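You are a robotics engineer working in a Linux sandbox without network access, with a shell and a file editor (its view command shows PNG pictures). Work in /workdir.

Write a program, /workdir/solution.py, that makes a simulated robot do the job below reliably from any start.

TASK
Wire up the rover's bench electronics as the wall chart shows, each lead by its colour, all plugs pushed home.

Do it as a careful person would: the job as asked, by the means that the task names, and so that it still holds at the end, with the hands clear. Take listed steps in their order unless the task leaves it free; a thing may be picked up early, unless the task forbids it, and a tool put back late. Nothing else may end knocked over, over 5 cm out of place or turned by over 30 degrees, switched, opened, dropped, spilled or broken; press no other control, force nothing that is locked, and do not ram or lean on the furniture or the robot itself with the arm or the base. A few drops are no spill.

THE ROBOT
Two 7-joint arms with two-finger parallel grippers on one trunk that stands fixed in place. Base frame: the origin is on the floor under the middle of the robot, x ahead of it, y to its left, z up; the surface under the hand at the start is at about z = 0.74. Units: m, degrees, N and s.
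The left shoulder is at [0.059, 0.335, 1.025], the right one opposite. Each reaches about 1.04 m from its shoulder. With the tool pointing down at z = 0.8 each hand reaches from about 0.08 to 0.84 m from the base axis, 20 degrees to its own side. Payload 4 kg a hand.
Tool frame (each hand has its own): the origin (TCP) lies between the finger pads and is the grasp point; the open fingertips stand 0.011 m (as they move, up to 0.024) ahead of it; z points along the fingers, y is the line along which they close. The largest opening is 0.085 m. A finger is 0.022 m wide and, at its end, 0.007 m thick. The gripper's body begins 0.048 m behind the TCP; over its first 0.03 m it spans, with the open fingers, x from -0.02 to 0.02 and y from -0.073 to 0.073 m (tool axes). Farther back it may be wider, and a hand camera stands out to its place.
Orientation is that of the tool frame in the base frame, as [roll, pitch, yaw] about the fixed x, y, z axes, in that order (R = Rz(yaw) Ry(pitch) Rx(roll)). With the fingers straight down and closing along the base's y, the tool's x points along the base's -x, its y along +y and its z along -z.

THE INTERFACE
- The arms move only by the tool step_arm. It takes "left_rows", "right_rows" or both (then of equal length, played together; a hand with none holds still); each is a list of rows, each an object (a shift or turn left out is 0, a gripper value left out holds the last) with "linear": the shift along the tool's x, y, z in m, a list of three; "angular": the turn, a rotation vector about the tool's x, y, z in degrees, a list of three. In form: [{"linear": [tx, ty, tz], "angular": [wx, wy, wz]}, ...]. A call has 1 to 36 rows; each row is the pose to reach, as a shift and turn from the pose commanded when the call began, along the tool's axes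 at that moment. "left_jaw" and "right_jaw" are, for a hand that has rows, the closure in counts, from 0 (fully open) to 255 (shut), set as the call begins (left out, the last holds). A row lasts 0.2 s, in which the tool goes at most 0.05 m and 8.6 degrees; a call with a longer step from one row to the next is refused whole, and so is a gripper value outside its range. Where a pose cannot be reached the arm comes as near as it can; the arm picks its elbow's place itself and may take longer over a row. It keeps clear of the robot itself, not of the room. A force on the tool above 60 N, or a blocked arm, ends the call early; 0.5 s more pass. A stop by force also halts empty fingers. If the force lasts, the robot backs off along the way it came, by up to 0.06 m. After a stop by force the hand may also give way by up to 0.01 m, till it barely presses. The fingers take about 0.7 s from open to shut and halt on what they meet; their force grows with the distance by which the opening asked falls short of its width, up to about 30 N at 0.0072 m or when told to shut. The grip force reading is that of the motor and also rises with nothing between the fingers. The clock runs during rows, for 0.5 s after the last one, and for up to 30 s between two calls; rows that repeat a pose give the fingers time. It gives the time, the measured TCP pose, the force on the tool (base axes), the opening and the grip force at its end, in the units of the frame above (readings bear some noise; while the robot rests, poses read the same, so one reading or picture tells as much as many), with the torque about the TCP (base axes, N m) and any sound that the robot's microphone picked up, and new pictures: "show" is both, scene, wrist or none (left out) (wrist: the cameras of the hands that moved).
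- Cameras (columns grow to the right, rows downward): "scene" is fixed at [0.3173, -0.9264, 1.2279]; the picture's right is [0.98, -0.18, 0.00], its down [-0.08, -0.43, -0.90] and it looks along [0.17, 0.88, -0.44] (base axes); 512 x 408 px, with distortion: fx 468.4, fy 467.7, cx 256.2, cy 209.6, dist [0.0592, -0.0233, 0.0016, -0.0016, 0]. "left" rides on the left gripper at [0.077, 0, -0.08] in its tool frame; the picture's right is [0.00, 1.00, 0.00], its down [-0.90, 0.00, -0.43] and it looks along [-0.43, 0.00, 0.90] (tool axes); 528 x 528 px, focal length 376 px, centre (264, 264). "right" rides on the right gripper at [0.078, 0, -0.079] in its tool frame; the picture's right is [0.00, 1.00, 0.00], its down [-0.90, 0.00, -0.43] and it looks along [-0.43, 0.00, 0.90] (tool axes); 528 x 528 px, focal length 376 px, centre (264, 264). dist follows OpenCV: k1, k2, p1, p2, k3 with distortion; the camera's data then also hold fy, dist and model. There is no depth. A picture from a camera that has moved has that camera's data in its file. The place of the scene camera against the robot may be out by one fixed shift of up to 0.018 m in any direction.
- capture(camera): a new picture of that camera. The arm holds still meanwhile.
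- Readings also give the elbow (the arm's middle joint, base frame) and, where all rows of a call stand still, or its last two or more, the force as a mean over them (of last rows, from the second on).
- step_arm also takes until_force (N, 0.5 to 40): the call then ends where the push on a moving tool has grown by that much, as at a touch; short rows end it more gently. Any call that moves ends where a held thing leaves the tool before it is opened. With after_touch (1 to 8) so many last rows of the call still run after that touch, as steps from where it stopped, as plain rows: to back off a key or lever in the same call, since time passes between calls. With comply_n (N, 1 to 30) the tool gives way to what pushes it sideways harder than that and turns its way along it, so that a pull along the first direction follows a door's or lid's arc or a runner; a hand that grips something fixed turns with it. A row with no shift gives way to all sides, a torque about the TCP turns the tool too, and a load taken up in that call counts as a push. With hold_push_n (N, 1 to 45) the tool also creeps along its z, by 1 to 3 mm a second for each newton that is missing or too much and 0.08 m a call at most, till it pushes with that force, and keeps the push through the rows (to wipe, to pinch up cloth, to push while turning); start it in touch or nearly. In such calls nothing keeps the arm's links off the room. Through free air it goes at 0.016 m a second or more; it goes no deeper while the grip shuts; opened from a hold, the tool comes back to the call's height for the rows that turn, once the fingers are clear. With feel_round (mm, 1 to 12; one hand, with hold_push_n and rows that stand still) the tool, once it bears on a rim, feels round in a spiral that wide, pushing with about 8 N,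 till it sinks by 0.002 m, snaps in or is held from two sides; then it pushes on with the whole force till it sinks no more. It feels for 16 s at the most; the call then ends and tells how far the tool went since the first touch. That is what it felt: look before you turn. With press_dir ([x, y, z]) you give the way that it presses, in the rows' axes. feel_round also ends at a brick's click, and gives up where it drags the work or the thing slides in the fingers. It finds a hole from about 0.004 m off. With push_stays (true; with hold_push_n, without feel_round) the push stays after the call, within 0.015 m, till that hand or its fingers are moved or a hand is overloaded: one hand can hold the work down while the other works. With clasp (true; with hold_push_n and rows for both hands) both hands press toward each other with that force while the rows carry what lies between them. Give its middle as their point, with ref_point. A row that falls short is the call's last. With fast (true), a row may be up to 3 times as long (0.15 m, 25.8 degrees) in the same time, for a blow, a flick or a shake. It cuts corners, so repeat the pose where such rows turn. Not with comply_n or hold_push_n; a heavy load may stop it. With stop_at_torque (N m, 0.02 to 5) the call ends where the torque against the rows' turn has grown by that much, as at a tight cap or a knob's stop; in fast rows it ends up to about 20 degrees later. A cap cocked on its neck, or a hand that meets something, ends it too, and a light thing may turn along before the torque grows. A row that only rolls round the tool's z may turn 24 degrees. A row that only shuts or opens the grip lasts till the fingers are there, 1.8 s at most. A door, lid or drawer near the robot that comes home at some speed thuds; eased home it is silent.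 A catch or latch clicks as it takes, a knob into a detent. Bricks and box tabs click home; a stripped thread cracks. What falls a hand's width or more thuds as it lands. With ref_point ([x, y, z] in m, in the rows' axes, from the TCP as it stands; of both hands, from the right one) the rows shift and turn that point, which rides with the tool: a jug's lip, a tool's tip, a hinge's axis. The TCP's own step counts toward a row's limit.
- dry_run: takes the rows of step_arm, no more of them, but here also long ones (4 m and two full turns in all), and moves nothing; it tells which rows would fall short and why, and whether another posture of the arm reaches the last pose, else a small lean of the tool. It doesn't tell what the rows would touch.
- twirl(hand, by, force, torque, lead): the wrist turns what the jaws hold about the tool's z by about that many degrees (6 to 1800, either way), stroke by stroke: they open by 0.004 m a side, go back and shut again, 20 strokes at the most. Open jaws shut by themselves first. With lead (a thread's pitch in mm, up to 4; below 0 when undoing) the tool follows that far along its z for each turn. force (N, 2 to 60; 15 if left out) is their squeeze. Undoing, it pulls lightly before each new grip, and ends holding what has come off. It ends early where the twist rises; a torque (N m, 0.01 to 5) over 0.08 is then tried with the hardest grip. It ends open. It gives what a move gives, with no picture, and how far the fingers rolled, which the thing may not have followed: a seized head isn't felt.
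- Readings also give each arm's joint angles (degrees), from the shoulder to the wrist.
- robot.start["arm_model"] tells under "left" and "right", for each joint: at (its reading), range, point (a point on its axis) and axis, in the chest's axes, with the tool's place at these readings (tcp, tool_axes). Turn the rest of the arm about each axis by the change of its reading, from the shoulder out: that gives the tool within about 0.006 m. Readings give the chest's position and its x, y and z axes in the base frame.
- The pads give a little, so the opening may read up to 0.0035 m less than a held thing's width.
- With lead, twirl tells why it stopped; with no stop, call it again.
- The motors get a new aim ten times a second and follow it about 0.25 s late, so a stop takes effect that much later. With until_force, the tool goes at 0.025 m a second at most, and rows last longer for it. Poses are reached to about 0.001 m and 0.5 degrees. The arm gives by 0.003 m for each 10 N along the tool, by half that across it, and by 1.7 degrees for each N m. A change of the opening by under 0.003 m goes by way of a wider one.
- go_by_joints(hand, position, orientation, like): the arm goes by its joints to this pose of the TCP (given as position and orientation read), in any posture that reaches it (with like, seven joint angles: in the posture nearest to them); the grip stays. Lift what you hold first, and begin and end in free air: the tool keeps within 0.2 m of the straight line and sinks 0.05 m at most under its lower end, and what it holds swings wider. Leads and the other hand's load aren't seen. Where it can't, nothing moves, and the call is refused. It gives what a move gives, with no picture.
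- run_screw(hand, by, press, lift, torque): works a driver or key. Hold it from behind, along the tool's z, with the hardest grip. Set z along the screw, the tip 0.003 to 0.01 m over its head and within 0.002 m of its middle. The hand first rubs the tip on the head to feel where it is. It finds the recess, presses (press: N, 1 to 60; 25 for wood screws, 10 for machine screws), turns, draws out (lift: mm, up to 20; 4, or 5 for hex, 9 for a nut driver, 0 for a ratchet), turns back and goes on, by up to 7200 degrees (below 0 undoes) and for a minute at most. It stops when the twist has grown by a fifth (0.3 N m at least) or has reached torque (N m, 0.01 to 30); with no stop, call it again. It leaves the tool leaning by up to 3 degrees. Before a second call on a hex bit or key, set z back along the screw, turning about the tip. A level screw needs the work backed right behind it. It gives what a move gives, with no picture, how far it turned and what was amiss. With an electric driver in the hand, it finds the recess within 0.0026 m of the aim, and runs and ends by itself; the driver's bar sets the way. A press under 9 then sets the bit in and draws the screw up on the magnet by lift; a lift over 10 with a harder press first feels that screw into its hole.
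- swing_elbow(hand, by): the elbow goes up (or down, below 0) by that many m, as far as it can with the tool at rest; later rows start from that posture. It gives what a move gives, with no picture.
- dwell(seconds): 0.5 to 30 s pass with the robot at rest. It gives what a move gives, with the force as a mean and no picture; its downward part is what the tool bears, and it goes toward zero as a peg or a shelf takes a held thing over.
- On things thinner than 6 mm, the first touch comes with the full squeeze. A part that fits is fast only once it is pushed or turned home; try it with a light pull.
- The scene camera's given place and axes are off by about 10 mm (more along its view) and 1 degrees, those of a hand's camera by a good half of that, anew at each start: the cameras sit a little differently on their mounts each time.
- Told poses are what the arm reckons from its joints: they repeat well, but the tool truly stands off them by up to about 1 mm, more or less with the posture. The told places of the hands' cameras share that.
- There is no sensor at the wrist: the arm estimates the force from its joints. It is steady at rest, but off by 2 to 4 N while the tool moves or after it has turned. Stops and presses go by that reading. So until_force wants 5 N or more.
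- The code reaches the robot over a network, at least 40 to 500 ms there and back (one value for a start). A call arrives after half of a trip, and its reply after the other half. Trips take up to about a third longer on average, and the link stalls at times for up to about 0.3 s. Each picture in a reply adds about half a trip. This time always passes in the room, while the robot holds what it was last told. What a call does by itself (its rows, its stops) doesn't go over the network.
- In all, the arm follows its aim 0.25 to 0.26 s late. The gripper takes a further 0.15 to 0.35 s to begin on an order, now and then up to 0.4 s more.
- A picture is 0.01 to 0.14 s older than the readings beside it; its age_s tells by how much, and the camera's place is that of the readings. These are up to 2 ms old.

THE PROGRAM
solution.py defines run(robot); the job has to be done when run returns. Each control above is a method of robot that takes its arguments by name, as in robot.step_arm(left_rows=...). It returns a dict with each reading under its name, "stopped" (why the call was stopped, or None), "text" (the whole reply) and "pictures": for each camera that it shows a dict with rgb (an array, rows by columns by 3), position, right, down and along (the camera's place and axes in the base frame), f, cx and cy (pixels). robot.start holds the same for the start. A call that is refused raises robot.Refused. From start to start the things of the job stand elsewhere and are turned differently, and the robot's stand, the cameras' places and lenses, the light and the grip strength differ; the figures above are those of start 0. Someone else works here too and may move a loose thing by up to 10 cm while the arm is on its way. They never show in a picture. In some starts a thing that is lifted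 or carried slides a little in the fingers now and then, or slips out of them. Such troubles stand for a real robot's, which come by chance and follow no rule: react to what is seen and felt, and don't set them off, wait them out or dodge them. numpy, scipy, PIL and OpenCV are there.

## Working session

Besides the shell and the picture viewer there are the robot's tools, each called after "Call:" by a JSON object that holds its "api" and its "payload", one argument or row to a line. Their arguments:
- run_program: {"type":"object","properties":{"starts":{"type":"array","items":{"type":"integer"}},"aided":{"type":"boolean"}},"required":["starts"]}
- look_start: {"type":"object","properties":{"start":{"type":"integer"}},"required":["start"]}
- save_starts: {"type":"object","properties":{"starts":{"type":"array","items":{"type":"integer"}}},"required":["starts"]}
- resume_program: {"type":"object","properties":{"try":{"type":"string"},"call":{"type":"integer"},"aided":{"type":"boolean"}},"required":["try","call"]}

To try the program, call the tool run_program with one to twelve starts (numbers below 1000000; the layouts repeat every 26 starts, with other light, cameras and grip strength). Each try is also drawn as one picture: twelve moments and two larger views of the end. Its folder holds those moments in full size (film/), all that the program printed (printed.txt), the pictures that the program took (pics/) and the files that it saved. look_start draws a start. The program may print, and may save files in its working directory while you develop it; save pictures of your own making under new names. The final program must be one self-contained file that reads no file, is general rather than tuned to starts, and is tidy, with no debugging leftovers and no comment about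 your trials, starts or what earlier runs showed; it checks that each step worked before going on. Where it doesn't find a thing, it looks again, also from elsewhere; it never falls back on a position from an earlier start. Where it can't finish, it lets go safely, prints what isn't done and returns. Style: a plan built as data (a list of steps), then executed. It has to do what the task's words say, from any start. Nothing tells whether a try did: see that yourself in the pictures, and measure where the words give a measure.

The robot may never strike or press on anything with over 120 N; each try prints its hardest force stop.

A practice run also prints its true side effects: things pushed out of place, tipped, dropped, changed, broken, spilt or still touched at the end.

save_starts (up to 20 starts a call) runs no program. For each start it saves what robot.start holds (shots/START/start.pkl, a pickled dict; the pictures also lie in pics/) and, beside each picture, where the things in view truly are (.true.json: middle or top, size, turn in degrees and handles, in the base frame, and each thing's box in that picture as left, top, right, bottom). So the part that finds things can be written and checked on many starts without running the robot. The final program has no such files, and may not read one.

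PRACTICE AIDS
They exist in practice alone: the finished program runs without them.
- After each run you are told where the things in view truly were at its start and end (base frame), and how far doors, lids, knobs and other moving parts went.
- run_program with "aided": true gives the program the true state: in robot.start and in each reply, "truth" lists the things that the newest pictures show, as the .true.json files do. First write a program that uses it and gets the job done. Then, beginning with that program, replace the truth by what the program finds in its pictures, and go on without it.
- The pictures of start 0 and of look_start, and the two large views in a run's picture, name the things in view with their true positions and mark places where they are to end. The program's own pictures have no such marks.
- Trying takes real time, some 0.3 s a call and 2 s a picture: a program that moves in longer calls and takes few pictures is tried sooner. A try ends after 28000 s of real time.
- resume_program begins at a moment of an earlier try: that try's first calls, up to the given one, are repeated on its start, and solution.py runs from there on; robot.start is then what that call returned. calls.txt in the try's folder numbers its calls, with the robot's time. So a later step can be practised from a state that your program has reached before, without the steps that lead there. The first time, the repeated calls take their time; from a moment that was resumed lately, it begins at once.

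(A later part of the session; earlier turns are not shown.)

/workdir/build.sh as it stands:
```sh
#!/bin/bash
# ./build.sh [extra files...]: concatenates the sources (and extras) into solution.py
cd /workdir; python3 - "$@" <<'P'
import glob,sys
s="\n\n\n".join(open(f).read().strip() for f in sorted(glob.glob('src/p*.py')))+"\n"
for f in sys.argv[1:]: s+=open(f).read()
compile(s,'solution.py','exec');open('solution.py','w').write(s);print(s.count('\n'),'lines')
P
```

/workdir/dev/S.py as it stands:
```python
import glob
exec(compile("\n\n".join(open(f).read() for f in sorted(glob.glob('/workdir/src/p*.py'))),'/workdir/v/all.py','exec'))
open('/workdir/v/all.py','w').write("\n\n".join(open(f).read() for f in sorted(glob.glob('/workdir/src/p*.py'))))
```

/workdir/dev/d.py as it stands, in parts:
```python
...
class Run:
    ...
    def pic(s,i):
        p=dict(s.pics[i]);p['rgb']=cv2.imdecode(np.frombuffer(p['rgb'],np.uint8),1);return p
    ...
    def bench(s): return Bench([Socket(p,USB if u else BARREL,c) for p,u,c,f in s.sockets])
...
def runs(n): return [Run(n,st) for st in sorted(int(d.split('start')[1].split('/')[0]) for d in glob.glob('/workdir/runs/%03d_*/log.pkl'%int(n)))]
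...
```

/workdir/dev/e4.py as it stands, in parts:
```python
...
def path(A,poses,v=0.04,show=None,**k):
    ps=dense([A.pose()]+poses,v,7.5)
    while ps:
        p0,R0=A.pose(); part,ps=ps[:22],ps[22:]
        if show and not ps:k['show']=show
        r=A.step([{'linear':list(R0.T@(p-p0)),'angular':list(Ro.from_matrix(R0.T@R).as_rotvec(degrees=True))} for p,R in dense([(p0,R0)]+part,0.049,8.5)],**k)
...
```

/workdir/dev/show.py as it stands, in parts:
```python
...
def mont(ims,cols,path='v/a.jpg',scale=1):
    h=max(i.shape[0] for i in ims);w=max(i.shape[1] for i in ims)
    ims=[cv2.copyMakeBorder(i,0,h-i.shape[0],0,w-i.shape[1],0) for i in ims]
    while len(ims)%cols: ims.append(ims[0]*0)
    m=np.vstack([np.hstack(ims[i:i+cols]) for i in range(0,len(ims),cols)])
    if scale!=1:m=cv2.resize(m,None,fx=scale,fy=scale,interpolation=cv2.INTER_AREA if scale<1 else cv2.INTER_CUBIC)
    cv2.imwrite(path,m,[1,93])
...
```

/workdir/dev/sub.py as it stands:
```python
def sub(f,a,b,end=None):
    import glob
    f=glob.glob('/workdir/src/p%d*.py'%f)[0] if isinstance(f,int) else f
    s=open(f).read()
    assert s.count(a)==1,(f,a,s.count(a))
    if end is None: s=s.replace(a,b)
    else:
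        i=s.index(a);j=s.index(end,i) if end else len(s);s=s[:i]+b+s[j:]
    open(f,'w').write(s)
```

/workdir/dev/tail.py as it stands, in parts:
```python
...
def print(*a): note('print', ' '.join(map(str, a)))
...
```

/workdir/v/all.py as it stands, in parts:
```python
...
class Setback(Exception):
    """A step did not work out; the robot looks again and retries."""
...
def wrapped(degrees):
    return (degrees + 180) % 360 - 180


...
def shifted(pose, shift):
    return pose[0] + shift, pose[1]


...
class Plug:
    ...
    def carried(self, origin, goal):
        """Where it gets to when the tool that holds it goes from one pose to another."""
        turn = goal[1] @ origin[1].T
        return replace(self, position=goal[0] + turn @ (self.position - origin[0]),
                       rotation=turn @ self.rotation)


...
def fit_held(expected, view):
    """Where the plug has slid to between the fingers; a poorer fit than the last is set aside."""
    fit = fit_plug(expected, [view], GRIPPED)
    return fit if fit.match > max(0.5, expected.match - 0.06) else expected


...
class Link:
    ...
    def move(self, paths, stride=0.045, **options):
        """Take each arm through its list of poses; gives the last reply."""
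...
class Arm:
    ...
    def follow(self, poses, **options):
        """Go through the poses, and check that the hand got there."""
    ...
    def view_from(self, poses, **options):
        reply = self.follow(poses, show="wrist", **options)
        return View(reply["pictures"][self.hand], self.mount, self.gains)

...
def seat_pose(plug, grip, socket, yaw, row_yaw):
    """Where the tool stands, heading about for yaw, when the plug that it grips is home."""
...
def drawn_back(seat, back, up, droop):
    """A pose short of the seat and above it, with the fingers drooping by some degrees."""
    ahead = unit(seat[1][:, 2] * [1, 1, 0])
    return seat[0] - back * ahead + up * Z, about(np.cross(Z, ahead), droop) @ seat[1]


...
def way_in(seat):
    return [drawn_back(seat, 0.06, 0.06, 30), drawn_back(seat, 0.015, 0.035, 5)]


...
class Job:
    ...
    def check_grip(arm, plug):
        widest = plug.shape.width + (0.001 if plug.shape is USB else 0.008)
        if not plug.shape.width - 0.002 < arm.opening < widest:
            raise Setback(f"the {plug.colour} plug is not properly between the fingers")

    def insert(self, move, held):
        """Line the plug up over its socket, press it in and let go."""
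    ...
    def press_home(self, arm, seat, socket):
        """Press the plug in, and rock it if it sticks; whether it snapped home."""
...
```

View /workdir/v/a.jpg

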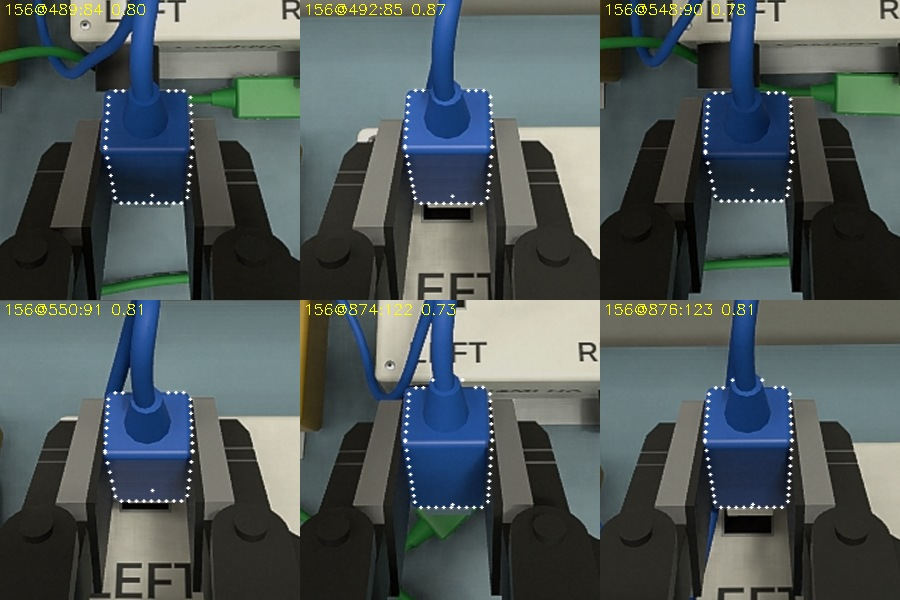

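```bash
cd /workdir && cat dev/ev.py && sed -n 1,60p dev/d.py && cat dev/tail.py | head -90
```

```text
from d import *
# ev.py run start [t0 t1] [calls]
r=Run(*sys.argv[1:3]);t0,t1=map(float,sys.argv[3:5]) if len(sys.argv)>4 else (0,1e9);full=len(sys.argv)>5
for e in r.log:
    if not t0<=e['clock']<=t1:continue
    if e['kind']=='call':
        a,q=e['args'],e['reply'];h=a.get('hand') or ('left' if 'left_rows' in a else 'right')
        if 'clock' not in q:
            if 'short' in q['text']:print('   dry',q['text'][:170])
        elif full or 'hold_push_n' in a or q.get('stopped') or q.get('heard'):
            print('%4.0f'%e['clock'],'#%d'%e['n'],e['text'][:4],h[0],np.round(q[h+'_position'],3),'w',q[h+'_width'],*(['F',np.round(q[h+'_force']).astype(int),'q',np.round(q[h+'_joint angles']).astype(int),'p%d'%(e['pic']-1)] if full else []),(q.get('stopped') or '').split('):')[-1].split(';')[0][:40],q.get('heard',''),*[v for k,v in q.items() if 'went' in k],*['SHORT' for k in q if 'out of reach' in k])
    else:print('%4.0f'%e['clock'],e['kind'],e['text'],e.get('views',''))
from u import *
from S import *
def draw(view,plugs,size=260,r=0.035,txt=''):
    c=view.project(plugs[0].middle);R=r*view.scale(plugs[0].middle);im=crop((view.rgb*view.gains).clip(0,255).astype(np.uint8)[:,:,::-1],*c,R,size);s=size/2/R
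    for pl in plugs:
        P,D,N=outline(pl,view);px=view.project(pl.place(P))+N*D[:,None]*view.scale(pl.place(P))[:,None]
        for q in np.vstack([px,view.project(pl.along([pl.shape.tip]))]):cv2.circle(im,tuple((((q-c)*s+size/2)*16).astype(int)),20,(255,255,255),-1,cv2.LINE_AA,4)
    cv2.putText(im,txt+' %.2f'%plugs[0].match,(3,14),0,.5,(0,255,255),1);return im
def pose(r,h): return np.array(r[h+'_position']),Ro.from_euler('xyz',r[h+'_orientation'],degrees=True).as_matrix()
class Run:
    def __init__(s,n,st):
        s.dir='/workdir/runs/%03d_start%d'%(int(n),int(st));s.__dict__.update(pickle.load(open(s.dir+'/log.pkl','rb')));s.st=int(st)
    def pic(s,i):
        p=dict(s.pics[i]);p['rgb']=cv2.imdecode(np.frombuffer(p['rgb'],np.uint8),1);return p
    def view(s,i):
        p=s.pic(i);return View(p,*s.cal[p['camera']])
    def bench(s): return Bench([Socket(p,USB if u else BARREL,c) for p,u,c,f in s.sockets])
    def ev(s,k): return [e for e in s.log if e['kind']==k]
def runs(n): return [Run(n,st) for st in sorted(int(d.split('start')[1].split('/')[0]) for d in glob.glob('/workdir/runs/%03d_*/log.pkl'%int(n)))]
def P(d): return Plug(d['colour'],USB if d['usb'] else BARREL,d['position'],d['rotation'],d['match'])


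# ---- development logging
import pickle, traceback, time
np.set_printoptions(precision=3, suppress=True, linewidth=200)
LOG, PICS, STATE = [], [], {}
def note(kind, text='', **data):
    job = STATE.get('job')
    clock = job.link.readings['clock'] if job else 0
    LOG.append(dict(kind=kind, text=text, clock=clock, pic=len(PICS), cpu=time.process_time(), wall=time.time(), **data))
def pdict(p): return dict(colour=p.colour, usb=p.shape is USB, position=p.position, rotation=p.rotation, match=p.match)
def ptext(p): return '%s %s yaw %.0f dip %.0f roll %.0f m %.2f' % (p.colour, p.middle, p.yaw, p.dip, p.roll, p.match)
def vid(v): return next(i for i, p in enumerate(PICS) if p['key'] == hash(v.rgb[::9, ::9].tobytes()))
class Spy:
    def __init__(s, robot):
        s.robot, s.start, s.Refused, s.n = robot, robot.start, robot.Refused, 0
        s.keep('start', {}, robot.start)
    def keep(s, name, args, reply):
        for cam, p in (reply.get('pictures') or {}).items(): PICS.append(dict(p, camera=cam, call=s.n, key=hash(p['rgb'][::9, ::9].tobytes()), rgb=cv2.imencode('.png', p['rgb'])[1].tobytes()))
        note('call', name, n=s.n, args={k: (len(v) if k.endswith('rows') else v) for k, v in args.items()}, reply={k: v for k, v in reply.items() if k != 'pictures'})
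    def __getattr__(s, name):
        def call(**args):
            try: reply = getattr(s.robot, name)(**args); s.n += 1
            except s.Refused as e: note('refused', '%s %s %s' % (name, e, np.round(args.get('like', 0)))); raise
            s.keep(name, args, reply); return reply
        return call
def wrap(owner, name, after):
    old = owner[name] if isinstance(owner, dict) else getattr(owner, name)
    def new(*a, **k):
        r = old(*a, **k); after(r, *a, **k); return r
    if isinstance(owner, dict): owner[name] = new
    else: setattr(owner, name, new)
G = globals()
wrap(Job, '__init__', lambda r, job, *a: STATE.update(job=job))
wrap(Job, 'find_plugs', lambda r, *a, **k: note('found', '; '.join(map(ptext, r[0])), plugs=[pdict(p) for p in r[0]], views=[vid(v) for v in r[1]]))
for _n in ('choose_move', 'choose_replug'): wrap(G, _n, lambda r, *a, **k: note('move', '%s %s -> %s %s slant %d yaw %d spin %d open %.3f flip %d back %.3f by %s' % (r[0].arm.hand, ptext(r[0].plug), type(r[0].goal).__name__, r[0].goal.position, r[0].slant, r[0].yaw, r[0].spin, r[0].opening, r[0].flip, r[0].back, r[1].func.__name__)))
wrap(G, 'cable_beside', lambda r, p, v: note('hover', ptext(p) + ' cable %s' % r, plugs=[pdict(p)], views=[vid(v)]))
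wrap(Job, 'close_on', lambda r, j, m: isinstance(m, Replug) and note('regrip', '%s %.4f' % (m.plug.colour, m.arm.opening)))
wrap(Job, 'lay_down', lambda r, j, m: note('laid', ptext(m.goal)))
wrap(G, 'fit_held', lambda r, e, v, *a: note('held', 'shift %s turn %s m %.2f' % (((r.middle - e.middle) @ e.rotation * 1e3).round(1), np.degrees(turn_of(e.rotation.T @ r.rotation)).round(1), r.match if r is not e else -1), plugs=[pdict(r)], expected=pdict(e), views=[vid(v)]))
_print, _run = print, run
def print(*a): note('print', ' '.join(map(str, a)))
def run(robot):
    try: _run(Spy(robot))
    except BaseException: note('print', traceback.format_exc())
    job = STATE['job']
    pickle.dump(dict(log=LOG, pics=PICS, cal={a.hand: (a.mount, a.gains) for a in job.arms}, order=job.order,
        sockets=[(s.position, s.shape is USB, s.colour, s.filled) for s in job.bench.sockets] if job.bench else []), open('log.pkl', 'wb'))
    _print([e['text'] for e in LOG if e['kind'] == 'print'][-1][-400:])
```

```bash
cd /workdir && cat > dev/t36.py <<'E'
from d import *
import re,collections
rows=[]
for n in map(int,sys.argv[1].split(',')):
  for r in runs(n):
    cur=None
    for e in r.log:
        if e['kind']=='move':
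            t=e['text'];cur=dict(run=n,st=r.st,t=e['clock'],hand=t.split()[0],col=t.split()[1],slant=int(re.search(r'slant (-?\d+)',t)[1]),pr=[],snap=False,held=[])
            if 'Socket' in t: rows.append(cur)
        elif e['kind']=='held' and cur: cur['held'].append(e)
        elif e['kind']=='call' and 'hold_push_n' in e['args']:
            q=e['reply'];w=[v for k,v in q.items() if 'went' in k]
            cur['pr'].append(w[0] if w else [np.nan]*3);cur['snap']|='snap' in str(q.get('heard'))
rows=[c for c in rows if c['pr']]
g=collections.defaultdict(list)
for c in rows:g[c['col'] in('blue','green'),c['slant']].append(c)
for k in sorted(g):
    v=g[k];w=np.array([c['pr'][0] for c in v])*1e3
    print('usb' if k[0] else 'bar',k[1],len(v),'presses',collections.Counter((len(c['pr']),c['snap']) for c in v),'went',np.nanmean(w,0).round(1),np.nanstd(w,0).round(1))
for c in rows:
    if len(c['pr'])>1 or not c['snap']:print(c['run'],c['st'],'%.0f'%c['t'],c['hand'],c['col'],c['slant'],c['snap'],(np.array(c['pr'])*1e3).round(1).tolist())
E
./py -W ignore dev/t36.py 15,16,17,19,20
```

```text
bar 6 8 presses Counter({(1, True): 7, (2, False): 1}) went [ 0.1 -0.3 -6.4] [1.5 0.4 1.7]
bar 12 16 presses Counter({(1, True): 16}) went [-0.7 -0.3 -6.9] [0.3 0.3 0.3]
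bar 20 282 presses Counter({(1, True): 280, (5, True): 1, (2, True): 1}) went [-0.9 -0.1 -7. ] [0.4 0.4 0.7]
bar 30 19 presses Counter({(1, True): 19}) went [-1.1 -0.1 -7. ] [0.3 0.3 0.3]
usb 6 1 presses Counter({(1, True): 1}) went [-0.6  0.2 -6.6] [0. 0. 0.]
usb 12 18 presses Counter({(1, True): 17, (1, False): 1}) went [-0.7  0.6 -7.6] [2.2 2.6 2.6]
usb 20 94 presses Counter({(1, True): 92, (1, False): 2}) went [-1.2  0.2 -7.5] [1.4 1.4 2.2]
usb 30 85 presses Counter({(1, True): 82, (3, False): 2, (4, True): 1}) went [-1.4 -0.1 -7.6] [0.7 0.7 2.4]
16 32 147 right orange 20 True [[0.0, 0.4, -0.7], [0.7, 0.5, -1.0], [-1.5, -0.1, -0.1], [-1.6, 0.5, -2.1], [-4.0, -2.0, -5.9]]
16 32 352 right yellow 20 True [[0.0, 0.0, -1.8], [-1.7, 0.7, -7.6]]
16 32 498 right blue 30 True [[-6.1, -1.9, 0.0], [-0.7, 8.8, 0.2], [1.8, -10.7, 0.0], [-1.4, -0.2, -6.7]]
17 40 1363 right green 20 False [[8.9, 9.7, -1.9]]
17 40 1419 right green 12 False [[7.8, 11.3, -0.8]]
17 42 260 left orange 6 False [[3.8, -0.6, -2.3], [3.2, 4.1, 1.2]]
17 42 1025 right blue 20 False [[-0.2, -6.3, -1.7]]
20 156 465 right blue 30 False [[-1.1, -0.3, -7.9], [-1.1, -0.3, -1.2], [-1.5, 0.0, -1.4]]
20 156 532 right blue 30 False [[-0.6, -0.3, -6.8], [-1.5, 0.8, -1.5], [-1.2, 0.4, -0.6]]
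```

```bash
cd /workdir && ls runs/020_start156/film && cat dev/pv.py && ./py -c "
import sys;sys.path.insert(0,'dev')
from d import *
r=Run(20,156)
ims=[r.pic(i)['rgb'][:,:,::-1] for i in (84,85,91,123)]
mont([cv2.resize(i,(480,480)) for i in ims],2)
"
```

```text
00_0s.png
01_48s.png
02_89s.png
03_125s.png
04_183s.png
05_261s.png
06_329s.png
07_461s.png
08_642s.png
09_792s.png
10_932s.png
11_1056s.png
from d import *
# pv.py run cols scale start:idx,idx ...
ims=[]
for a in sys.argv[4:]:
    st,ids=a.split(':');r=Run(sys.argv[1],st)
    for i in ids.split(','):
        z=i.endswith('z');i=int(i.rstrip('z'))
        pl=[P(p) for e in r.log if i in e.get('views',()) for p in e['plugs']]
        if z: im=draw(r.view(i),pl,528,txt=f'{st}:{i}')
        else:
            im=r.pic(i)['rgb'][:,:,::-1].copy();cv2.putText(im,f'{st}:{i}',(5,25),0,.8,(0,255,255),2)
            for p in pl:
                a,b=r.view(i).project(p.along([-.028,.01])).astype(int);cv2.arrowedLine(im,tuple(a),tuple(b),(255,255,255),1)
        ims.append(im)
mont(ims,int(sys.argv[2]),scale=float(sys.argv[3]))
```

View /workdir/v/a.jpg

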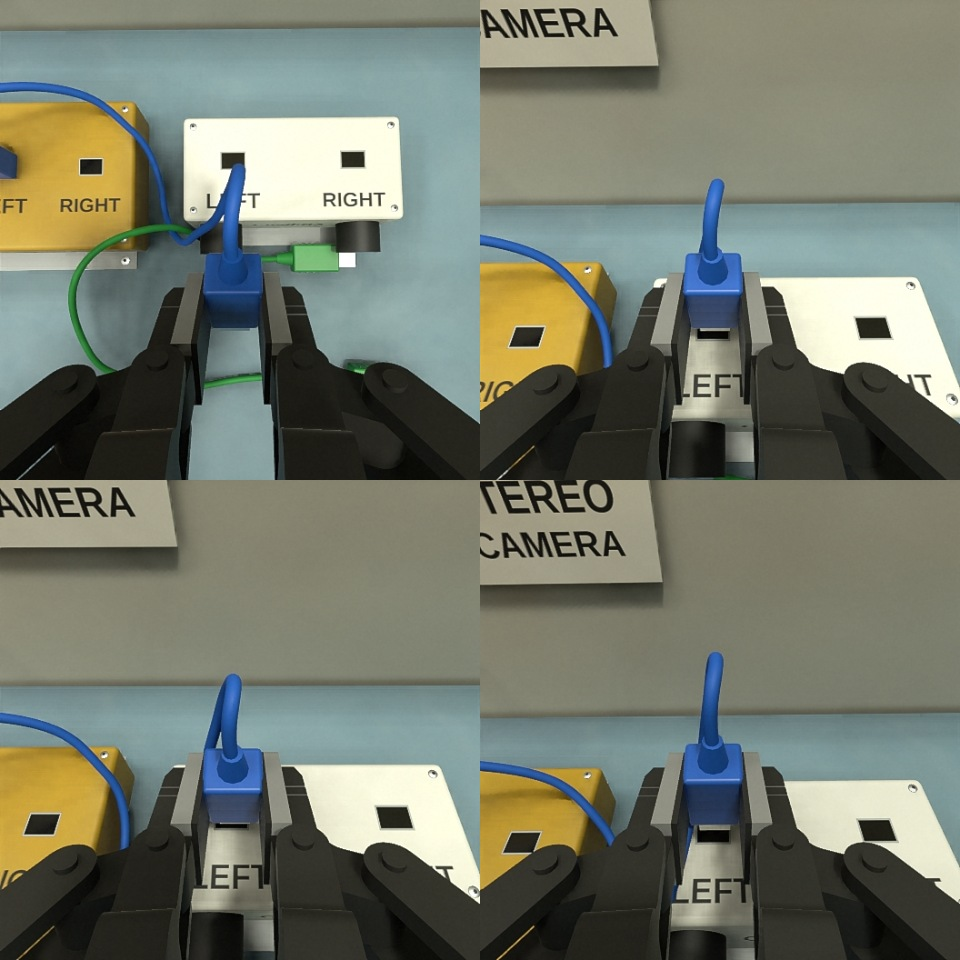

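```bash
cd /workdir && python3 - <<'E'
import sys
sys.path.insert(0,'dev')
from sub import sub
sub(0,'''def wrapped(degrees):
    return (degrees + 180) % 360 - 180


''','')
sub(6,'''        view = arm.view_from(way_in(seat)[1:] + [shifted(seat, above)], stride=0.015)
        held = fit_held(held.carried(seen_at, arm.pose), view)
        seat = seat_pose(held, arm.pose, socket, move.yaw, bench.yaw)
        arm.follow([shifted(seat, above)])
        self.check_grip(arm, held)
        if not self.press_home(arm, seat, socket):
            arm.follow([shifted(arm.pose, above)] + way_in(seat)[::-1], stride=0.012)
            raise Setback(f"the {held.colour} plug did not go home")
        socket.filled''','''        # Coming from high above draws up a cable that may have got under the plug.
        for start in (way_in(seat)[1], drawn_back(seat, 0, 0.12, 20)):
            view = arm.view_from([start, shifted(seat, above)], stride=0.015)
            held, seen_at = fit_held(held.carried(seen_at, arm.pose), view), arm.pose
            seat = seat_pose(held, seen_at, socket, move.yaw, bench.yaw)
            arm.follow([shifted(seat, above)])
            self.check_grip(arm, held)
            if self.press_home(arm, seat, socket):
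                break
            arm.follow([shifted(arm.pose, above)], stride=0.012)
        else:
            arm.follow(way_in(seat)[::-1], stride=0.012)
            raise Setback(f"the {held.colour} plug did not go home")
        socket.filled''')
E
grep -n "wrapped" dev/*.py | head -3; ./build.sh dev/tail.py
```

```text
1653 lines
```

Call:
{"api": "run_program", "payload": {
  "starts": [156,87,88,182]
}}

```text
start 156: the program ran to its end; ended at 1278 s after 515 calls; force stops 0; side effects: none; picture: runs/021_start156/film.png
truly, at the start (base frame, m): purple patch lead middle [0.32, 0.251, 0.742]; purple plug middle [0.414, 0.316, 0.748], turned 104.0 degrees; purple plug middle [0.434, 0.238, 0.748], turned 104.0 degrees; orange patch lead middle [0.341, 0.085, 0.743]; orange plug middle [0.423, 0.164, 0.748], turned 114.0 degrees; orange plug middle [0.455, 0.091, 0.748], turned 114.0 degrees; red patch lead middle [0.367, -0.079, 0.744]; red plug middle [0.441, 0.007, 0.748], turned 120.0 degrees; red plug middle [0.481, -0.062, 0.748], turned 118.0 degrees; yellow patch lead middle [0.414, -0.153, 0.743]; yellow plug middle [0.518, -0.107, 0.748], turned 94.0 degrees; yellow plug middle [0.523, -0.187, 0.748], turned 93.0 degrees; blue patch lead middle [0.38, -0.36, 0.744]; blue plug middle [0.452, -0.269, 0.747], turned 121.0 degrees; blue plug middle [0.493, -0.337, 0.747], turned 121.0 degrees; green patch lead middle [0.381, -0.435, 0.744]
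truly, at the end (base frame, m): purple patch lead middle [0.666, 0.267, 0.889]; purple plug middle [0.633, 0.223, 0.792], turned 20.0 degrees; purple plug middle [0.633, 0.315, 0.796], turned -69.0 degrees; orange patch lead middle [0.647, 0.048, 0.881]; orange plug middle [0.634, -0.075, 0.791], turned -1.0 degrees; orange plug middle [0.633, 0.167, 0.792], turned -89.0 degrees; red patch lead middle [0.663, 0.02, 0.896]; red plug middle [0.633, -0.023, 0.792], turned 1.0 degrees; red plug middle [0.633, 0.07, 0.801], turned -89.0 degrees; yellow patch lead middle [0.64, -0.171, 0.897]; yellow plug middle [0.634, -0.208, 0.791], turned -89.0 degrees; yellow plug middle [0.634, -0.127, 0.791], turned -180.0 degrees; blue patch lead middle [0.624, -0.346, 0.797]; blue plug middle [0.633, -0.397, 0.799], turned -90.0 degrees; blue plug middle [0.634, -0.26, 0.79], turned -91.0 degrees; green patch lead middle [0.459, -0.3, 0.751]
Not done: these plugs are not home: green, green.

start 87: the program ran to its end; ended at 994 s after 355 calls; force stops 0; side effects: none; picture: runs/021_start87/film.png
truly, at the start (base frame, m): purple patch lead middle [0.468, 0.464, 0.743]; purple plug middle [0.581, 0.447, 0.748], turned 61.0 degrees; purple plug middle [0.542, 0.377, 0.748], turned 61.0 degrees; orange patch lead middle [0.42, 0.318, 0.743]; orange plug middle [0.534, 0.313, 0.748], turned 67.0 degrees; orange plug middle [0.503, 0.239, 0.748], turned 67.0 degrees; red patch lead middle [0.431, 0.04, 0.743]; red plug middle [0.512, 0.12, 0.748], turned 114.0 degrees; red plug middle [0.545, 0.047, 0.748], turned 114.0 degrees; yellow patch lead middle [0.441, -0.097, 0.75]; yellow plug middle [0.517, -0.013, 0.748], turned 116.0 degrees; yellow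 plug middle [0.552, -0.085, 0.748], turned 116.0 degrees; blue patch lead middle [0.37, -0.151, 0.742]; blue plug middle [0.481, -0.117, 0.747], turned 87.0 degrees; blue plug middle [0.476, -0.197, 0.747], turned 87.0 degrees; green patch lead middle [0.412, -0.275, 0.743]
truly, at the end (base frame, m): purple patch lead middle [0.697, 0.368, 0.899]; purple plug middle [0.684, 0.323, 0.791], turned -110.0 degrees; purple plug middle [0.684, 0.415, 0.795], turned -159.0 degrees; orange patch lead middle [0.687, 0.148, 0.882]; orange plug middle [0.683, 0.025, 0.792], turned -69.0 degrees; orange plug middle [0.683, 0.267, 0.792], turned -69.0 degrees; red patch lead middle [0.702, 0.121, 0.9]; red plug middle [0.684, 0.077, 0.791], turned 0.0 degrees; red plug middle [0.683, 0.17, 0.801], turned -90.0 degrees; yellow patch lead middle [0.669, -0.075, 0.895]; yellow plug middle [0.683, -0.107, 0.792], turned -40.0 degrees; yellow plug middle [0.683, -0.027, 0.792], turned -89.0 degrees; blue patch lead middle [0.705, -0.245, 0.894]; blue plug middle [0.683, -0.296, 0.799], turned -90.0 degrees; blue plug middle [0.684, -0.16, 0.79], turned -90.0 degrees; green patch lead middle [0.681, -0.271, 0.897]
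All plugs are home.

start 88: the program ran to its end; ended at 693 s after 280 calls; force stops 0; side effects: none; picture: runs/021_start88/film.png
truly, at the start (base frame, m): purple patch lead middle [0.399, 0.381, 0.743]; purple plug middle [0.487, 0.453, 0.748], turned 109.0 degrees; purple plug middle [0.513, 0.378, 0.748], turned 109.0 degrees; orange patch lead middle [0.354, 0.268, 0.741]; orange plug middle [0.467, 0.259, 0.748], turned 65.0 degrees; orange plug middle [0.434, 0.186, 0.748], turned 65.0 degrees; red patch lead middle [0.446, 0.107, 0.743]; red plug middle [0.558, 0.13, 0.748], turned 81.0 degrees; red plug middle [0.546, 0.051, 0.748], turned 81.0 degrees; yellow patch lead middle [0.455, -0.022, 0.743]; yellow plug middle [0.563, 0.014, 0.748], turned 88.0 degrees; yellow plug middle [0.561, -0.066, 0.748], turned 88.0 degrees; blue patch lead middle [0.457, -0.169, 0.743]; blue plug middle [0.561, -0.119, 0.747], turned 95.0 degrees; blue plug middle [0.569, -0.199, 0.747], turned 95.0 degrees; green patch lead middle [0.389, -0.345, 0.743]
truly, at the end (base frame, m): purple patch lead middle [0.694, 0.368, 0.899]; purple plug middle [0.683, 0.323, 0.792], turned -110.0 degrees; purple plug middle [0.684, 0.415, 0.795], turned -159.0 degrees; orange patch lead middle [0.693, 0.143, 0.881]; orange plug middle [0.683, 0.025, 0.792], turned -90.0 degrees; orange plug middle [0.683, 0.267, 0.792], turned -71.0 degrees; red patch lead middle [0.713, 0.123, 0.895]; red plug middle [0.683, 0.077, 0.792], turned -1.0 degrees; red plug middle [0.684, 0.17, 0.8], turned -70.0 degrees; yellow patch lead middle [0.693, -0.072, 0.897]; yellow plug middle [0.684, -0.108, 0.791], turned -21.0 degrees; yellow plug middle [0.684, -0.027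, 0.791], turned -90.0 degrees; blue patch lead middle [0.676, -0.223, 0.901]; blue plug middle [0.684, -0.296, 0.799], turned -91.0 degrees; blue plug middle [0.683, -0.16, 0.79], turned -90.0 degrees; green patch lead middle [0.676, -0.299, 0.898]
All plugs are home.

start 182: the program ran to its end; ended at 695 s after 274 calls; force stops 0; side effects: none; picture: runs/021_start182/film.png
truly, at the start (base frame, m): purple patch lead middle [0.32, 0.251, 0.742]; purple plug middle [0.414, 0.316, 0.748], turned 104.0 degrees; purple plug middle [0.434, 0.238, 0.748], turned 104.0 degrees; orange patch lead middle [0.341, 0.085, 0.743]; orange plug middle [0.423, 0.164, 0.748], turned 114.0 degrees; orange plug middle [0.455, 0.091, 0.748], turned 114.0 degrees; red patch lead middle [0.367, -0.079, 0.744]; red plug middle [0.441, 0.007, 0.748], turned 120.0 degrees; red plug middle [0.481, -0.062, 0.748], turned 118.0 degrees; yellow patch lead middle [0.414, -0.153, 0.743]; yellow plug middle [0.518, -0.107, 0.748], turned 94.0 degrees; yellow plug middle [0.523, -0.187, 0.748], turned 93.0 degrees; blue patch lead middle [0.38, -0.36, 0.744]; blue plug middle [0.452, -0.269, 0.747], turned 121.0 degrees; blue plug middle [0.493, -0.337, 0.747], turned 121.0 degrees; green patch lead middle [0.381, -0.435, 0.744]
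truly, at the end (base frame, m): purple patch lead middle [0.668, 0.268, 0.888]; purple plug middle [0.633, 0.223, 0.791], turned 21.0 degrees; purple plug middle [0.634, 0.315, 0.795], turned -71.0 degrees; orange patch lead middle [0.64, 0.043, 0.882]; orange plug middle [0.633, -0.075, 0.792], turned -91.0 degrees; orange plug middle [0.633, 0.167, 0.792], turned -70.0 degrees; red patch lead middle [0.655, 0.019, 0.899]; red plug middle [0.633, -0.023, 0.792], turned 0.0 degrees; red plug middle [0.633, 0.07, 0.801], turned -90.0 degrees; yellow patch lead middle [0.637, -0.17, 0.897]; yellow plug middle [0.633, -0.208, 0.792], turned -91.0 degrees; yellow plug middle [0.633, -0.127, 0.791], turned -180.0 degrees; blue patch lead middle [0.612, -0.354, 0.806]; blue plug middle [0.633, -0.396, 0.799], turned -89.0 degrees; blue plug middle [0.634, -0.26, 0.79], turned 90.0 degrees; green patch lead middle [0.688, -0.371, 0.831]
All plugs are home.
```

```bash
cd /workdir && ./py -W ignore dev/t32.py 21; ./py dev/ev.py 21 156 400 1300 | grep -v held | cut -c1-190
```

```text
== 87 994 | y OK OK  | p OK OK  | r OK OK  | o OK OK  | b OK lay NOGRIP@533 MOVED@560 REGRIP18@574 pop@574 OK lay lay WIDTH@732 OK  | g OK lay lay OK  | - All plugs are home.@994 
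== 88 693 | y BLOCK@66 OK OK  | p OK OK  | r OK OK  | o OK OK  | b OK lay OK  | g OK lay OK  | - All plugs are home.@693 
== 156 1278 | p OK OK  | r OK OK  | y OK OK  | o OK OK  | b OK OK  | g OK NOGRIP@566 NOGRIP@572 REGRIP18@581 pop, thud@581 SLIP@587 NOGRIP@603 NOGRIP@621 NOGRIP@640 NOGRIP@690 NOGRIP@708 MOVED@745 MOVED@812 the right arm finds no way@834 NOGRIP@874 NOGRIP@891 MOVED@930 NOGRIP@954 NOGRIP@970 SHORT@1018 NOGRIP@1052 NOGRIP@1068 the right arm finds no way@1094 NOGRIP@1118 NOGRIP@1137 NOGRIP@1157 NOGRIP@1175 MOVED@1200 NOGRIP@1235 NOGRIP@1252 NOGRIP@1271 these plugs are not home: green, green.@1278 
== 182 695 | p OK OK  | r OK OK  | y OK OK  | o OK OK  | g OK OK  | b OK NOGRIP@552 NOGRIP@557 REGRIP18@567 pop@567 OK the right arm finds no way@612 OK  | - All plugs are home.@695  406 found blue [ 0.488 -0.336  0.748] yaw 31 dip -0 roll 0 m 0.95; blue [ 0.447 -0.268  0.748] yaw 31 dip -0 roll 0 m 0.94 [74, 75]
 406 move right blue [ 0.488 -0.336  0.748] yaw 31 dip -0 roll 0 m 0.95 -> Socket [ 0.633 -0.26   0.777] slant 30 yaw 0 spin -1 open 0.032 flip 0 back 0.005 by swing_to 
 425 hover blue [ 0.491 -0.338  0.752] yaw 31 dip 2 roll 1 m 0.75 cable False [77]
 468 found blue [ 0.474 -0.169  0.747] yaw 112 dip 0 roll -0 m 0.97 [80, 81]
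 468 move right blue [ 0.474 -0.169  0.747] yaw 112 dip 0 roll -0 m 0.97 -> Socket [ 0.633 -0.396  0.787] slant 30 yaw 0 spin -1 open 0.032 flip 0 back 0.005 by swing_to 
 481 hover blue [ 0.476 -0.167  0.747] yaw 112 dip -0 roll -0 m 0.87 cable False [83]
 507 found green [ 0.5   -0.482  0.747] yaw -94 dip 0 roll 0 m 0.94; green [ 0.579 -0.444  0.747] yaw -90 dip 0 roll -0 m 0.93 [86, 87]
 507 move right green [ 0.5   -0.482  0.747] yaw -94 dip 0 roll 0 m 0.94 -> Socket [ 0.633 -0.312  0.777] slant 20 yaw 0 spin -1 open 0.032 flip 0 back 0.005 by swing_to 
 529 hover green [ 0.5   -0.485  0.748] yaw -95 dip 0 roll 0 m 0.87 cable False [89]
 566 found green [ 0.578 -0.444  0.747] yaw -91 dip -0 roll 0 m 0.91 [92, 93]
 566 print plug in the other green end: no green plug can be gripped where it lies 
 572 found green [ 0.578 -0.444  0.748] yaw -91 dip -2 roll 5 m 0.95 [94, 95]
 572 print plug in the other green end: no green plug can be gripped where it lies 
 572 move right green [ 0.633 -0.312  0.792] yaw -180 dip 90 roll 0 m 0.00 -> Socket [ 0.633 -0.312  0.777] slant 20 yaw 0 spin -1 open 0.032 flip 0 back 0.005 by swing_to 
 581 regrip green 0.0180 
 603 found green [ 0.586 -0.411  0.763] yaw -90 dip 49 roll -80 m 0.85 [96, 97, 98, 99, 100, 101]
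 603 print plug in the other green end: no green plug can be gripped where it lies 
 621 found green [ 0.588 -0.411  0.753] yaw -98 dip 2 roll 90 m 0.79 [102, 103, 104, 105, 106, 107]
 621 print plug in the other green end: no green plug can be gripped where it lies 
 640 found green [ 0.588 -0.412  0.754] yaw 79 dip 8 roll 87 m 0.81 [108, 109, 110, 111, 112, 113]
 640 print plug in the other green end: no green plug can be gripped where it lies 
 690 found green [ 0.592 -0.413  0.753] yaw 78 dip 7 roll 90 m 0.81 [120, 121, 122, 123, 124, 125]
 690 print plug in one green end: no green plug can be gripped where it lies 
 708 found green [ 0.592 -0.413  0.754] yaw 78 dip 9 roll 90 m 0.80 [126, 127, 128, 129, 130, 131]
 708 print plug in one green end: no green plug can be gripped where it lies 
 727 found green [ 0.592 -0.413  0.754] yaw 78 dip 8 roll 90 m 0.81; green [ 0.299 -0.287  0.748] yaw -92 dip -4 roll -90 m 0.53 [132, 133, 134, 135, 136, 137]
 727 move left green [ 0.299 -0.287  0.748] yaw -92 dip -4 roll -90 m 0.53 -> Plug [ 0.434 -0.219  0.753] slant 20 yaw 0 spin 0 open 0.032 flip 180 back 0.005 by follow 
 745 print plug in one green end: the green plug is not where it was 
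 768 found green [ 0.592 -0.415  0.752] yaw 79 dip 7 roll 90 m 0.58; green [ 0.289 -0.255  0.766] yaw 118 dip -76 roll -4 m 0.50 [139, 140, 141, 142]
 768 move right green [ 0.289 -0.255  0.766] yaw 118 dip -76 roll -4 m 0.50 -> Plug [ 0.434 -0.219  0.753] slant -20 yaw 0 spin 0 open 0.032 flip 180 back 0.005 by swing_to 
 799 move right green [ 0.293 -0.263  0.754] yaw 115 dip -22 roll 77 m 0.30 -> Plug [ 0.434 -0.219  0.753] slant 20 yaw 0 spin 0 open 0.032 flip 0 back 0.005 by swing_to 
 812 print plug in one green end: the green plug is not where it was 
 834 refused go_by_joints it found no way there; nothing moved [-27.  15. -65. 118.   6. -88.  95.] 
 834 refused go_by_joints it found no way there; nothing moved [-30.  24. -77. 119. -32. -89.  80.] 
 834 refused go_by_joints it found no way there; nothing moved [-31.  24. -77. 119. -32. -89.  80.] 
 834 refused go_by_joints it found no way there; nothing moved [-31.  24. -77. 119. -32. -89.  81.] 
 834 refused go_by_joints it found no way there; nothing moved [-31.  24. -78. 119. -32. -89.  79.] 
 834 refused go_by_joints it found no way there; nothing moved [-29.  24. -77. 119. -32. -89.  79.] 
 834 refused go_by_joints it found no way there; nothing moved [-30.  24. -78. 119. -32. -89.  79.] 
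 834 refused go_by_joints it found no way there; nothing moved [-32.  23. -76. 119. -32. -89.  79.] 
 834 refused go_by_joints it found no way there; nothing moved [-29.  23. -76. 119. -34. -89.  82.] 
 834 refused go_by_joints it found no way there; nothing moved [-27.  23. -80. 119. -30. -89.  81.] 
 834 print plug in one green end: the right arm finds no way 
 874 found green [ 0.592 -0.414  0.756] yaw 78 dip 8 roll 90 m 0.76 [147, 148, 149, 150, 151, 152]
 874 print plug in the other green end: no green plug can be gripped where it lies 
 891 found green [ 0.591 -0.413  0.754] yaw 78 dip 8 roll 90 m 0.80 [153, 154, 155, 156, 157, 158]
 891 print plug in the other green end: no green plug can be gripped where it lies 
 908 found green [ 0.592 -0.412  0.753] yaw 77 dip 10 roll 90 m 0.80; green [ 0.298 -0.287  0.749] yaw -92 dip -0 roll -90 m 0.53 [159, 160, 161, 162, 163, 164]
 908 move right green [ 0.298 -0.287  0.749] yaw -92 dip -0 roll -90 m 0.53 -> Plug [ 0.434 -0.219  0.753] slant -40 yaw 0 spin 0 open 0.032 flip 0 back 0.005 by swing_to 
 930 print plug in the other green end: the green plug is not where it was 
 954 found green [ 0.589 -0.416  0.763] yaw -102 dip 50 roll 89 m 0.93 [166, 167, 168, 169, 170, 171]
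 954 print plug in the other green end: no green plug can be gripped where it lies 
 970 found green [ 0.588 -0.416  0.763] yaw -94 dip 50 roll -83 m 0.86 [172, 173, 174, 175, 176, 177]
 970 print plug in the other green end: no green plug can be gripped where it lies 
 986 found green [ 0.589 -0.416  0.754] yaw -101 dip -6 roll 90 m 0.77; green [ 0.307 -0.263  0.763] yaw 134 dip 48 roll -63 m 0.52 [178, 179, 180, 181, 182, 183]
 986 move right green [ 0.307 -0.263  0.763] yaw 134 dip 48 roll -63 m 0.52 -> Plug [ 0.414 -0.293  0.753] slant 0 yaw 0 spin 0 open 0.032 flip 0 back 0.005 by swing_to 
1018 print plug in the other green end: the right hand fell short 
1052 found green [ 0.591 -0.413  0.76 ] yaw 69 dip 42 roll 74 m 0.86 [186, 187, 188, 189, 190, 191]
1052 print plug in one green end: no green plug can be gripped where it lies 
1068 found green [ 0.591 -0.413  0.753] yaw 78 dip 8 roll 90 m 0.79 [192, 193, 194, 195, 196, 197]
1068 print plug in one green end: no green plug can be gripped where it lies 
1086 found green [ 0.591 -0.413  0.754] yaw 77 dip 9 roll 90 m 0.79; green [ 0.298 -0.287  0.749] yaw -92 dip 0 roll -90 m 0.53 [198, 199, 200, 201, 202, 203]
1086 move right green [ 0.298 -0.287  0.749] yaw -92 dip 0 roll -90 m 0.53 -> Plug [ 0.434 -0.219  0.753] slant -40 yaw 0 spin 0 open 0.032 flip 0 back 0.005 by swing_to 
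1094 refused go_by_joints it found no way there; nothing moved [ 14.  -5.  31. 115. -62. -99.  18.] 
1094 refused go_by_joints it found no way there; nothing moved [ 14.  -5.  31. 115. -62. -99.  18.] 
1094 refused go_by_joints it found no way there; nothing moved [ 14.  -5.  31. 115. -62. -99.  18.] 
1094 refused go_by_joints it found no way there; nothing moved [ 14.  -5.  32. 115. -62. -99.  17.] 
1094 refused go_by_joints it found no way there; nothing moved [ 13.  -5.  31. 115. -61. -99.  17.] 
1094 refused go_by_joints it found no way there; nothing moved [ 14.  -5.  31. 115. -62. -99.  18.] 
1094 refused go_by_joints it found no way there; nothing moved [ 15.  -5.  31. 115. -61. -99.  17.] 
1094 refused go_by_joints it found no way there; nothing moved [ 14.  -5.  32. 115. -62. -99.  17.] 
1094 refused go_by_joints it found no way there; nothing moved [ 14.  -5.  30. 115. -61. -99.  18.] 
1094 refused go_by_joints it found no way there; nothing moved [ 15.  -6.  31. 115. -60. -99.  16.] 
1094 print plug in one green end: the right arm finds no way 
1118 found green [ 0.591 -0.415  0.753] yaw -99 dip -4 roll -90 m 0.66 [204, 205, 206, 207, 208, 209]
1118 print plug in one green end: no green plug can be gripped where it lies 
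1137 found green [ 0.59  -0.415  0.754] yaw 79 dip 7 roll 90 m 0.81 [210, 211, 212, 213, 214, 215]
1137 print plug in one green end: no green plug can be gripped where it lies 
1157 found green [ 0.591 -0.414  0.753] yaw -99 dip -4 roll -90 m 0.78 [216, 217, 218, 219, 220, 221]
1157 print plug in the other green end: no green plug can be gripped where it lies 
1175 found green [ 0.59  -0.415  0.754] yaw -99 dip -4 roll -90 m 0.81 [222, 223, 224, 225, 226, 227]
1175 print plug in the other green end: no green plug can be gripped where it lies 
1192 found green [ 0.591 -0.415  0.754] yaw 78 dip 9 roll 90 m 0.81; green [ 0.295 -0.277  0.766] yaw 98 dip 63 roll -18 m 0.64 [228, 229, 230, 231, 232, 233]
1192 move right green [ 0.295 -0.277  0.766] yaw 98 dip 63 roll -18 m 0.64 -> Socket [ 0.633 -0.312  0.777] slant 20 yaw 0 spin -1 open 0.032 flip 0 back 0.005 by swing_to 
1200 print plug in the other green end: the green plug is not where it was 
1235 found green [ 0.59  -0.411  0.761] yaw 82 dip 45 roll -85 m 0.84 [235, 236, 237, 238, 239, 240]
1235 print plug in the other green end: no green plug can be gripped where it lies 
1252 found green [ 0.59  -0.411  0.76 ] yaw 78 dip 42 roll 88 m 0.89 [241, 242, 243, 244, 245, 246]
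1252 print plug in the other green end: no green plug can be gripped where it lies 
1271 found green [ 0.59 -0.41  0.76] yaw 82 dip 41 roll -86 m 0.84 [247, 248, 249, 250, 251, 252]
1271 print plug in the other green end: no green plug can be gripped where it lies 
1278 print Not done: these plugs are not home: green, green. 
```

```bash
cd /workdir && ./py dev/ev.py 21 156 572 604 1 | cut -c1-190; ./py dev/pv.py 21 4 0.62 156:74,80,86,92,96,99,101,137 182:74,80,86,92
```

```text
 574 #214 step r [ 0.591 -0.312  0.813] w 0.0316 F [-5 -2 -4] q [-40  92 -61 140  -2 -96  69] p95  
 578 #215 step r [ 0.618 -0.312  0.8  ] w 0.0316 F [-1  1  0] q [-40  94 -59 135   4 -93  69] p95  
 580 #216 step r [ 0.618 -0.311  0.8  ] w 0.018 F [1 4 0] q [-40  94 -59 135   4 -92  69] p95  
 581 regrip green 0.0180 
 581 #217 step r [ 0.427 -0.31   1.124] w 0.0 F [0 0 0] q [ -70   34 -118  100 -136  -84  131] p95  the held thing left the tool pop, thud
 587 print plug in the other green end: stopped in row 24 (right hand): the held thing left the tool; the commanded pose is now the measured one 
 587 #218 step r [ 0.365 -0.353  0.996] w 0.0 F [1 1 0] q [ -81   42 -120  126 -128  -70  122] p95  
 588 #219 step r [ 0.365 -0.352  0.997] w 0.0665 F [0 1 0] q [ -80   42 -120  126 -128  -71  122] p96  
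 590 #220 step r [ 0.365 -0.232  0.997] w 0.0852 F [ 1 -1  1] q [ -60   26 -110  123 -136  -61  110] p97  
 592 #221 step r [ 0.49  -0.308  0.995] w 0.0852 F [2 0 0] q [ -54   38  -92  109 -126  -66  125] p97  
 594 #222 step r [ 0.489 -0.307  0.998] w 0.0852 F [0 1 0] q [ -55   38  -93  109 -126  -65  126] p98  
 595 #223 step r [ 0.49  -0.428  0.997] w 0.0852 F [1 2 1] q [ -71   45  -97  107 -123  -69  141] p99  
 597 #224 step r [ 0.336 -0.427  0.997] w 0.0852 F [0 1 2] q [ -99   46 -123  127 -131  -70  140] p99  
 600 #225 step r [ 0.334 -0.428  0.997] w 0.0852 F [ 0 -1  1] q [-100   46 -123  127 -131  -70  139] p100  
 602 #226 step r [ 0.334 -0.308  0.997] w 0.0852 F [1 0 1] q [ -90   30 -125  129 -139  -60  125] p101  
 603 found green [ 0.586 -0.411  0.763] yaw -90 dip 49 roll -80 m 0.85 [96, 97, 98, 99, 100, 101]
 603 print plug in the other green end: no green plug can be gripped where it lies 
 603 #227 step r [ 0.465 -0.338  0.997] w 0.0852 F [0 1 1] q [ -65   31  -92  113 -134  -58  136] p101  
```

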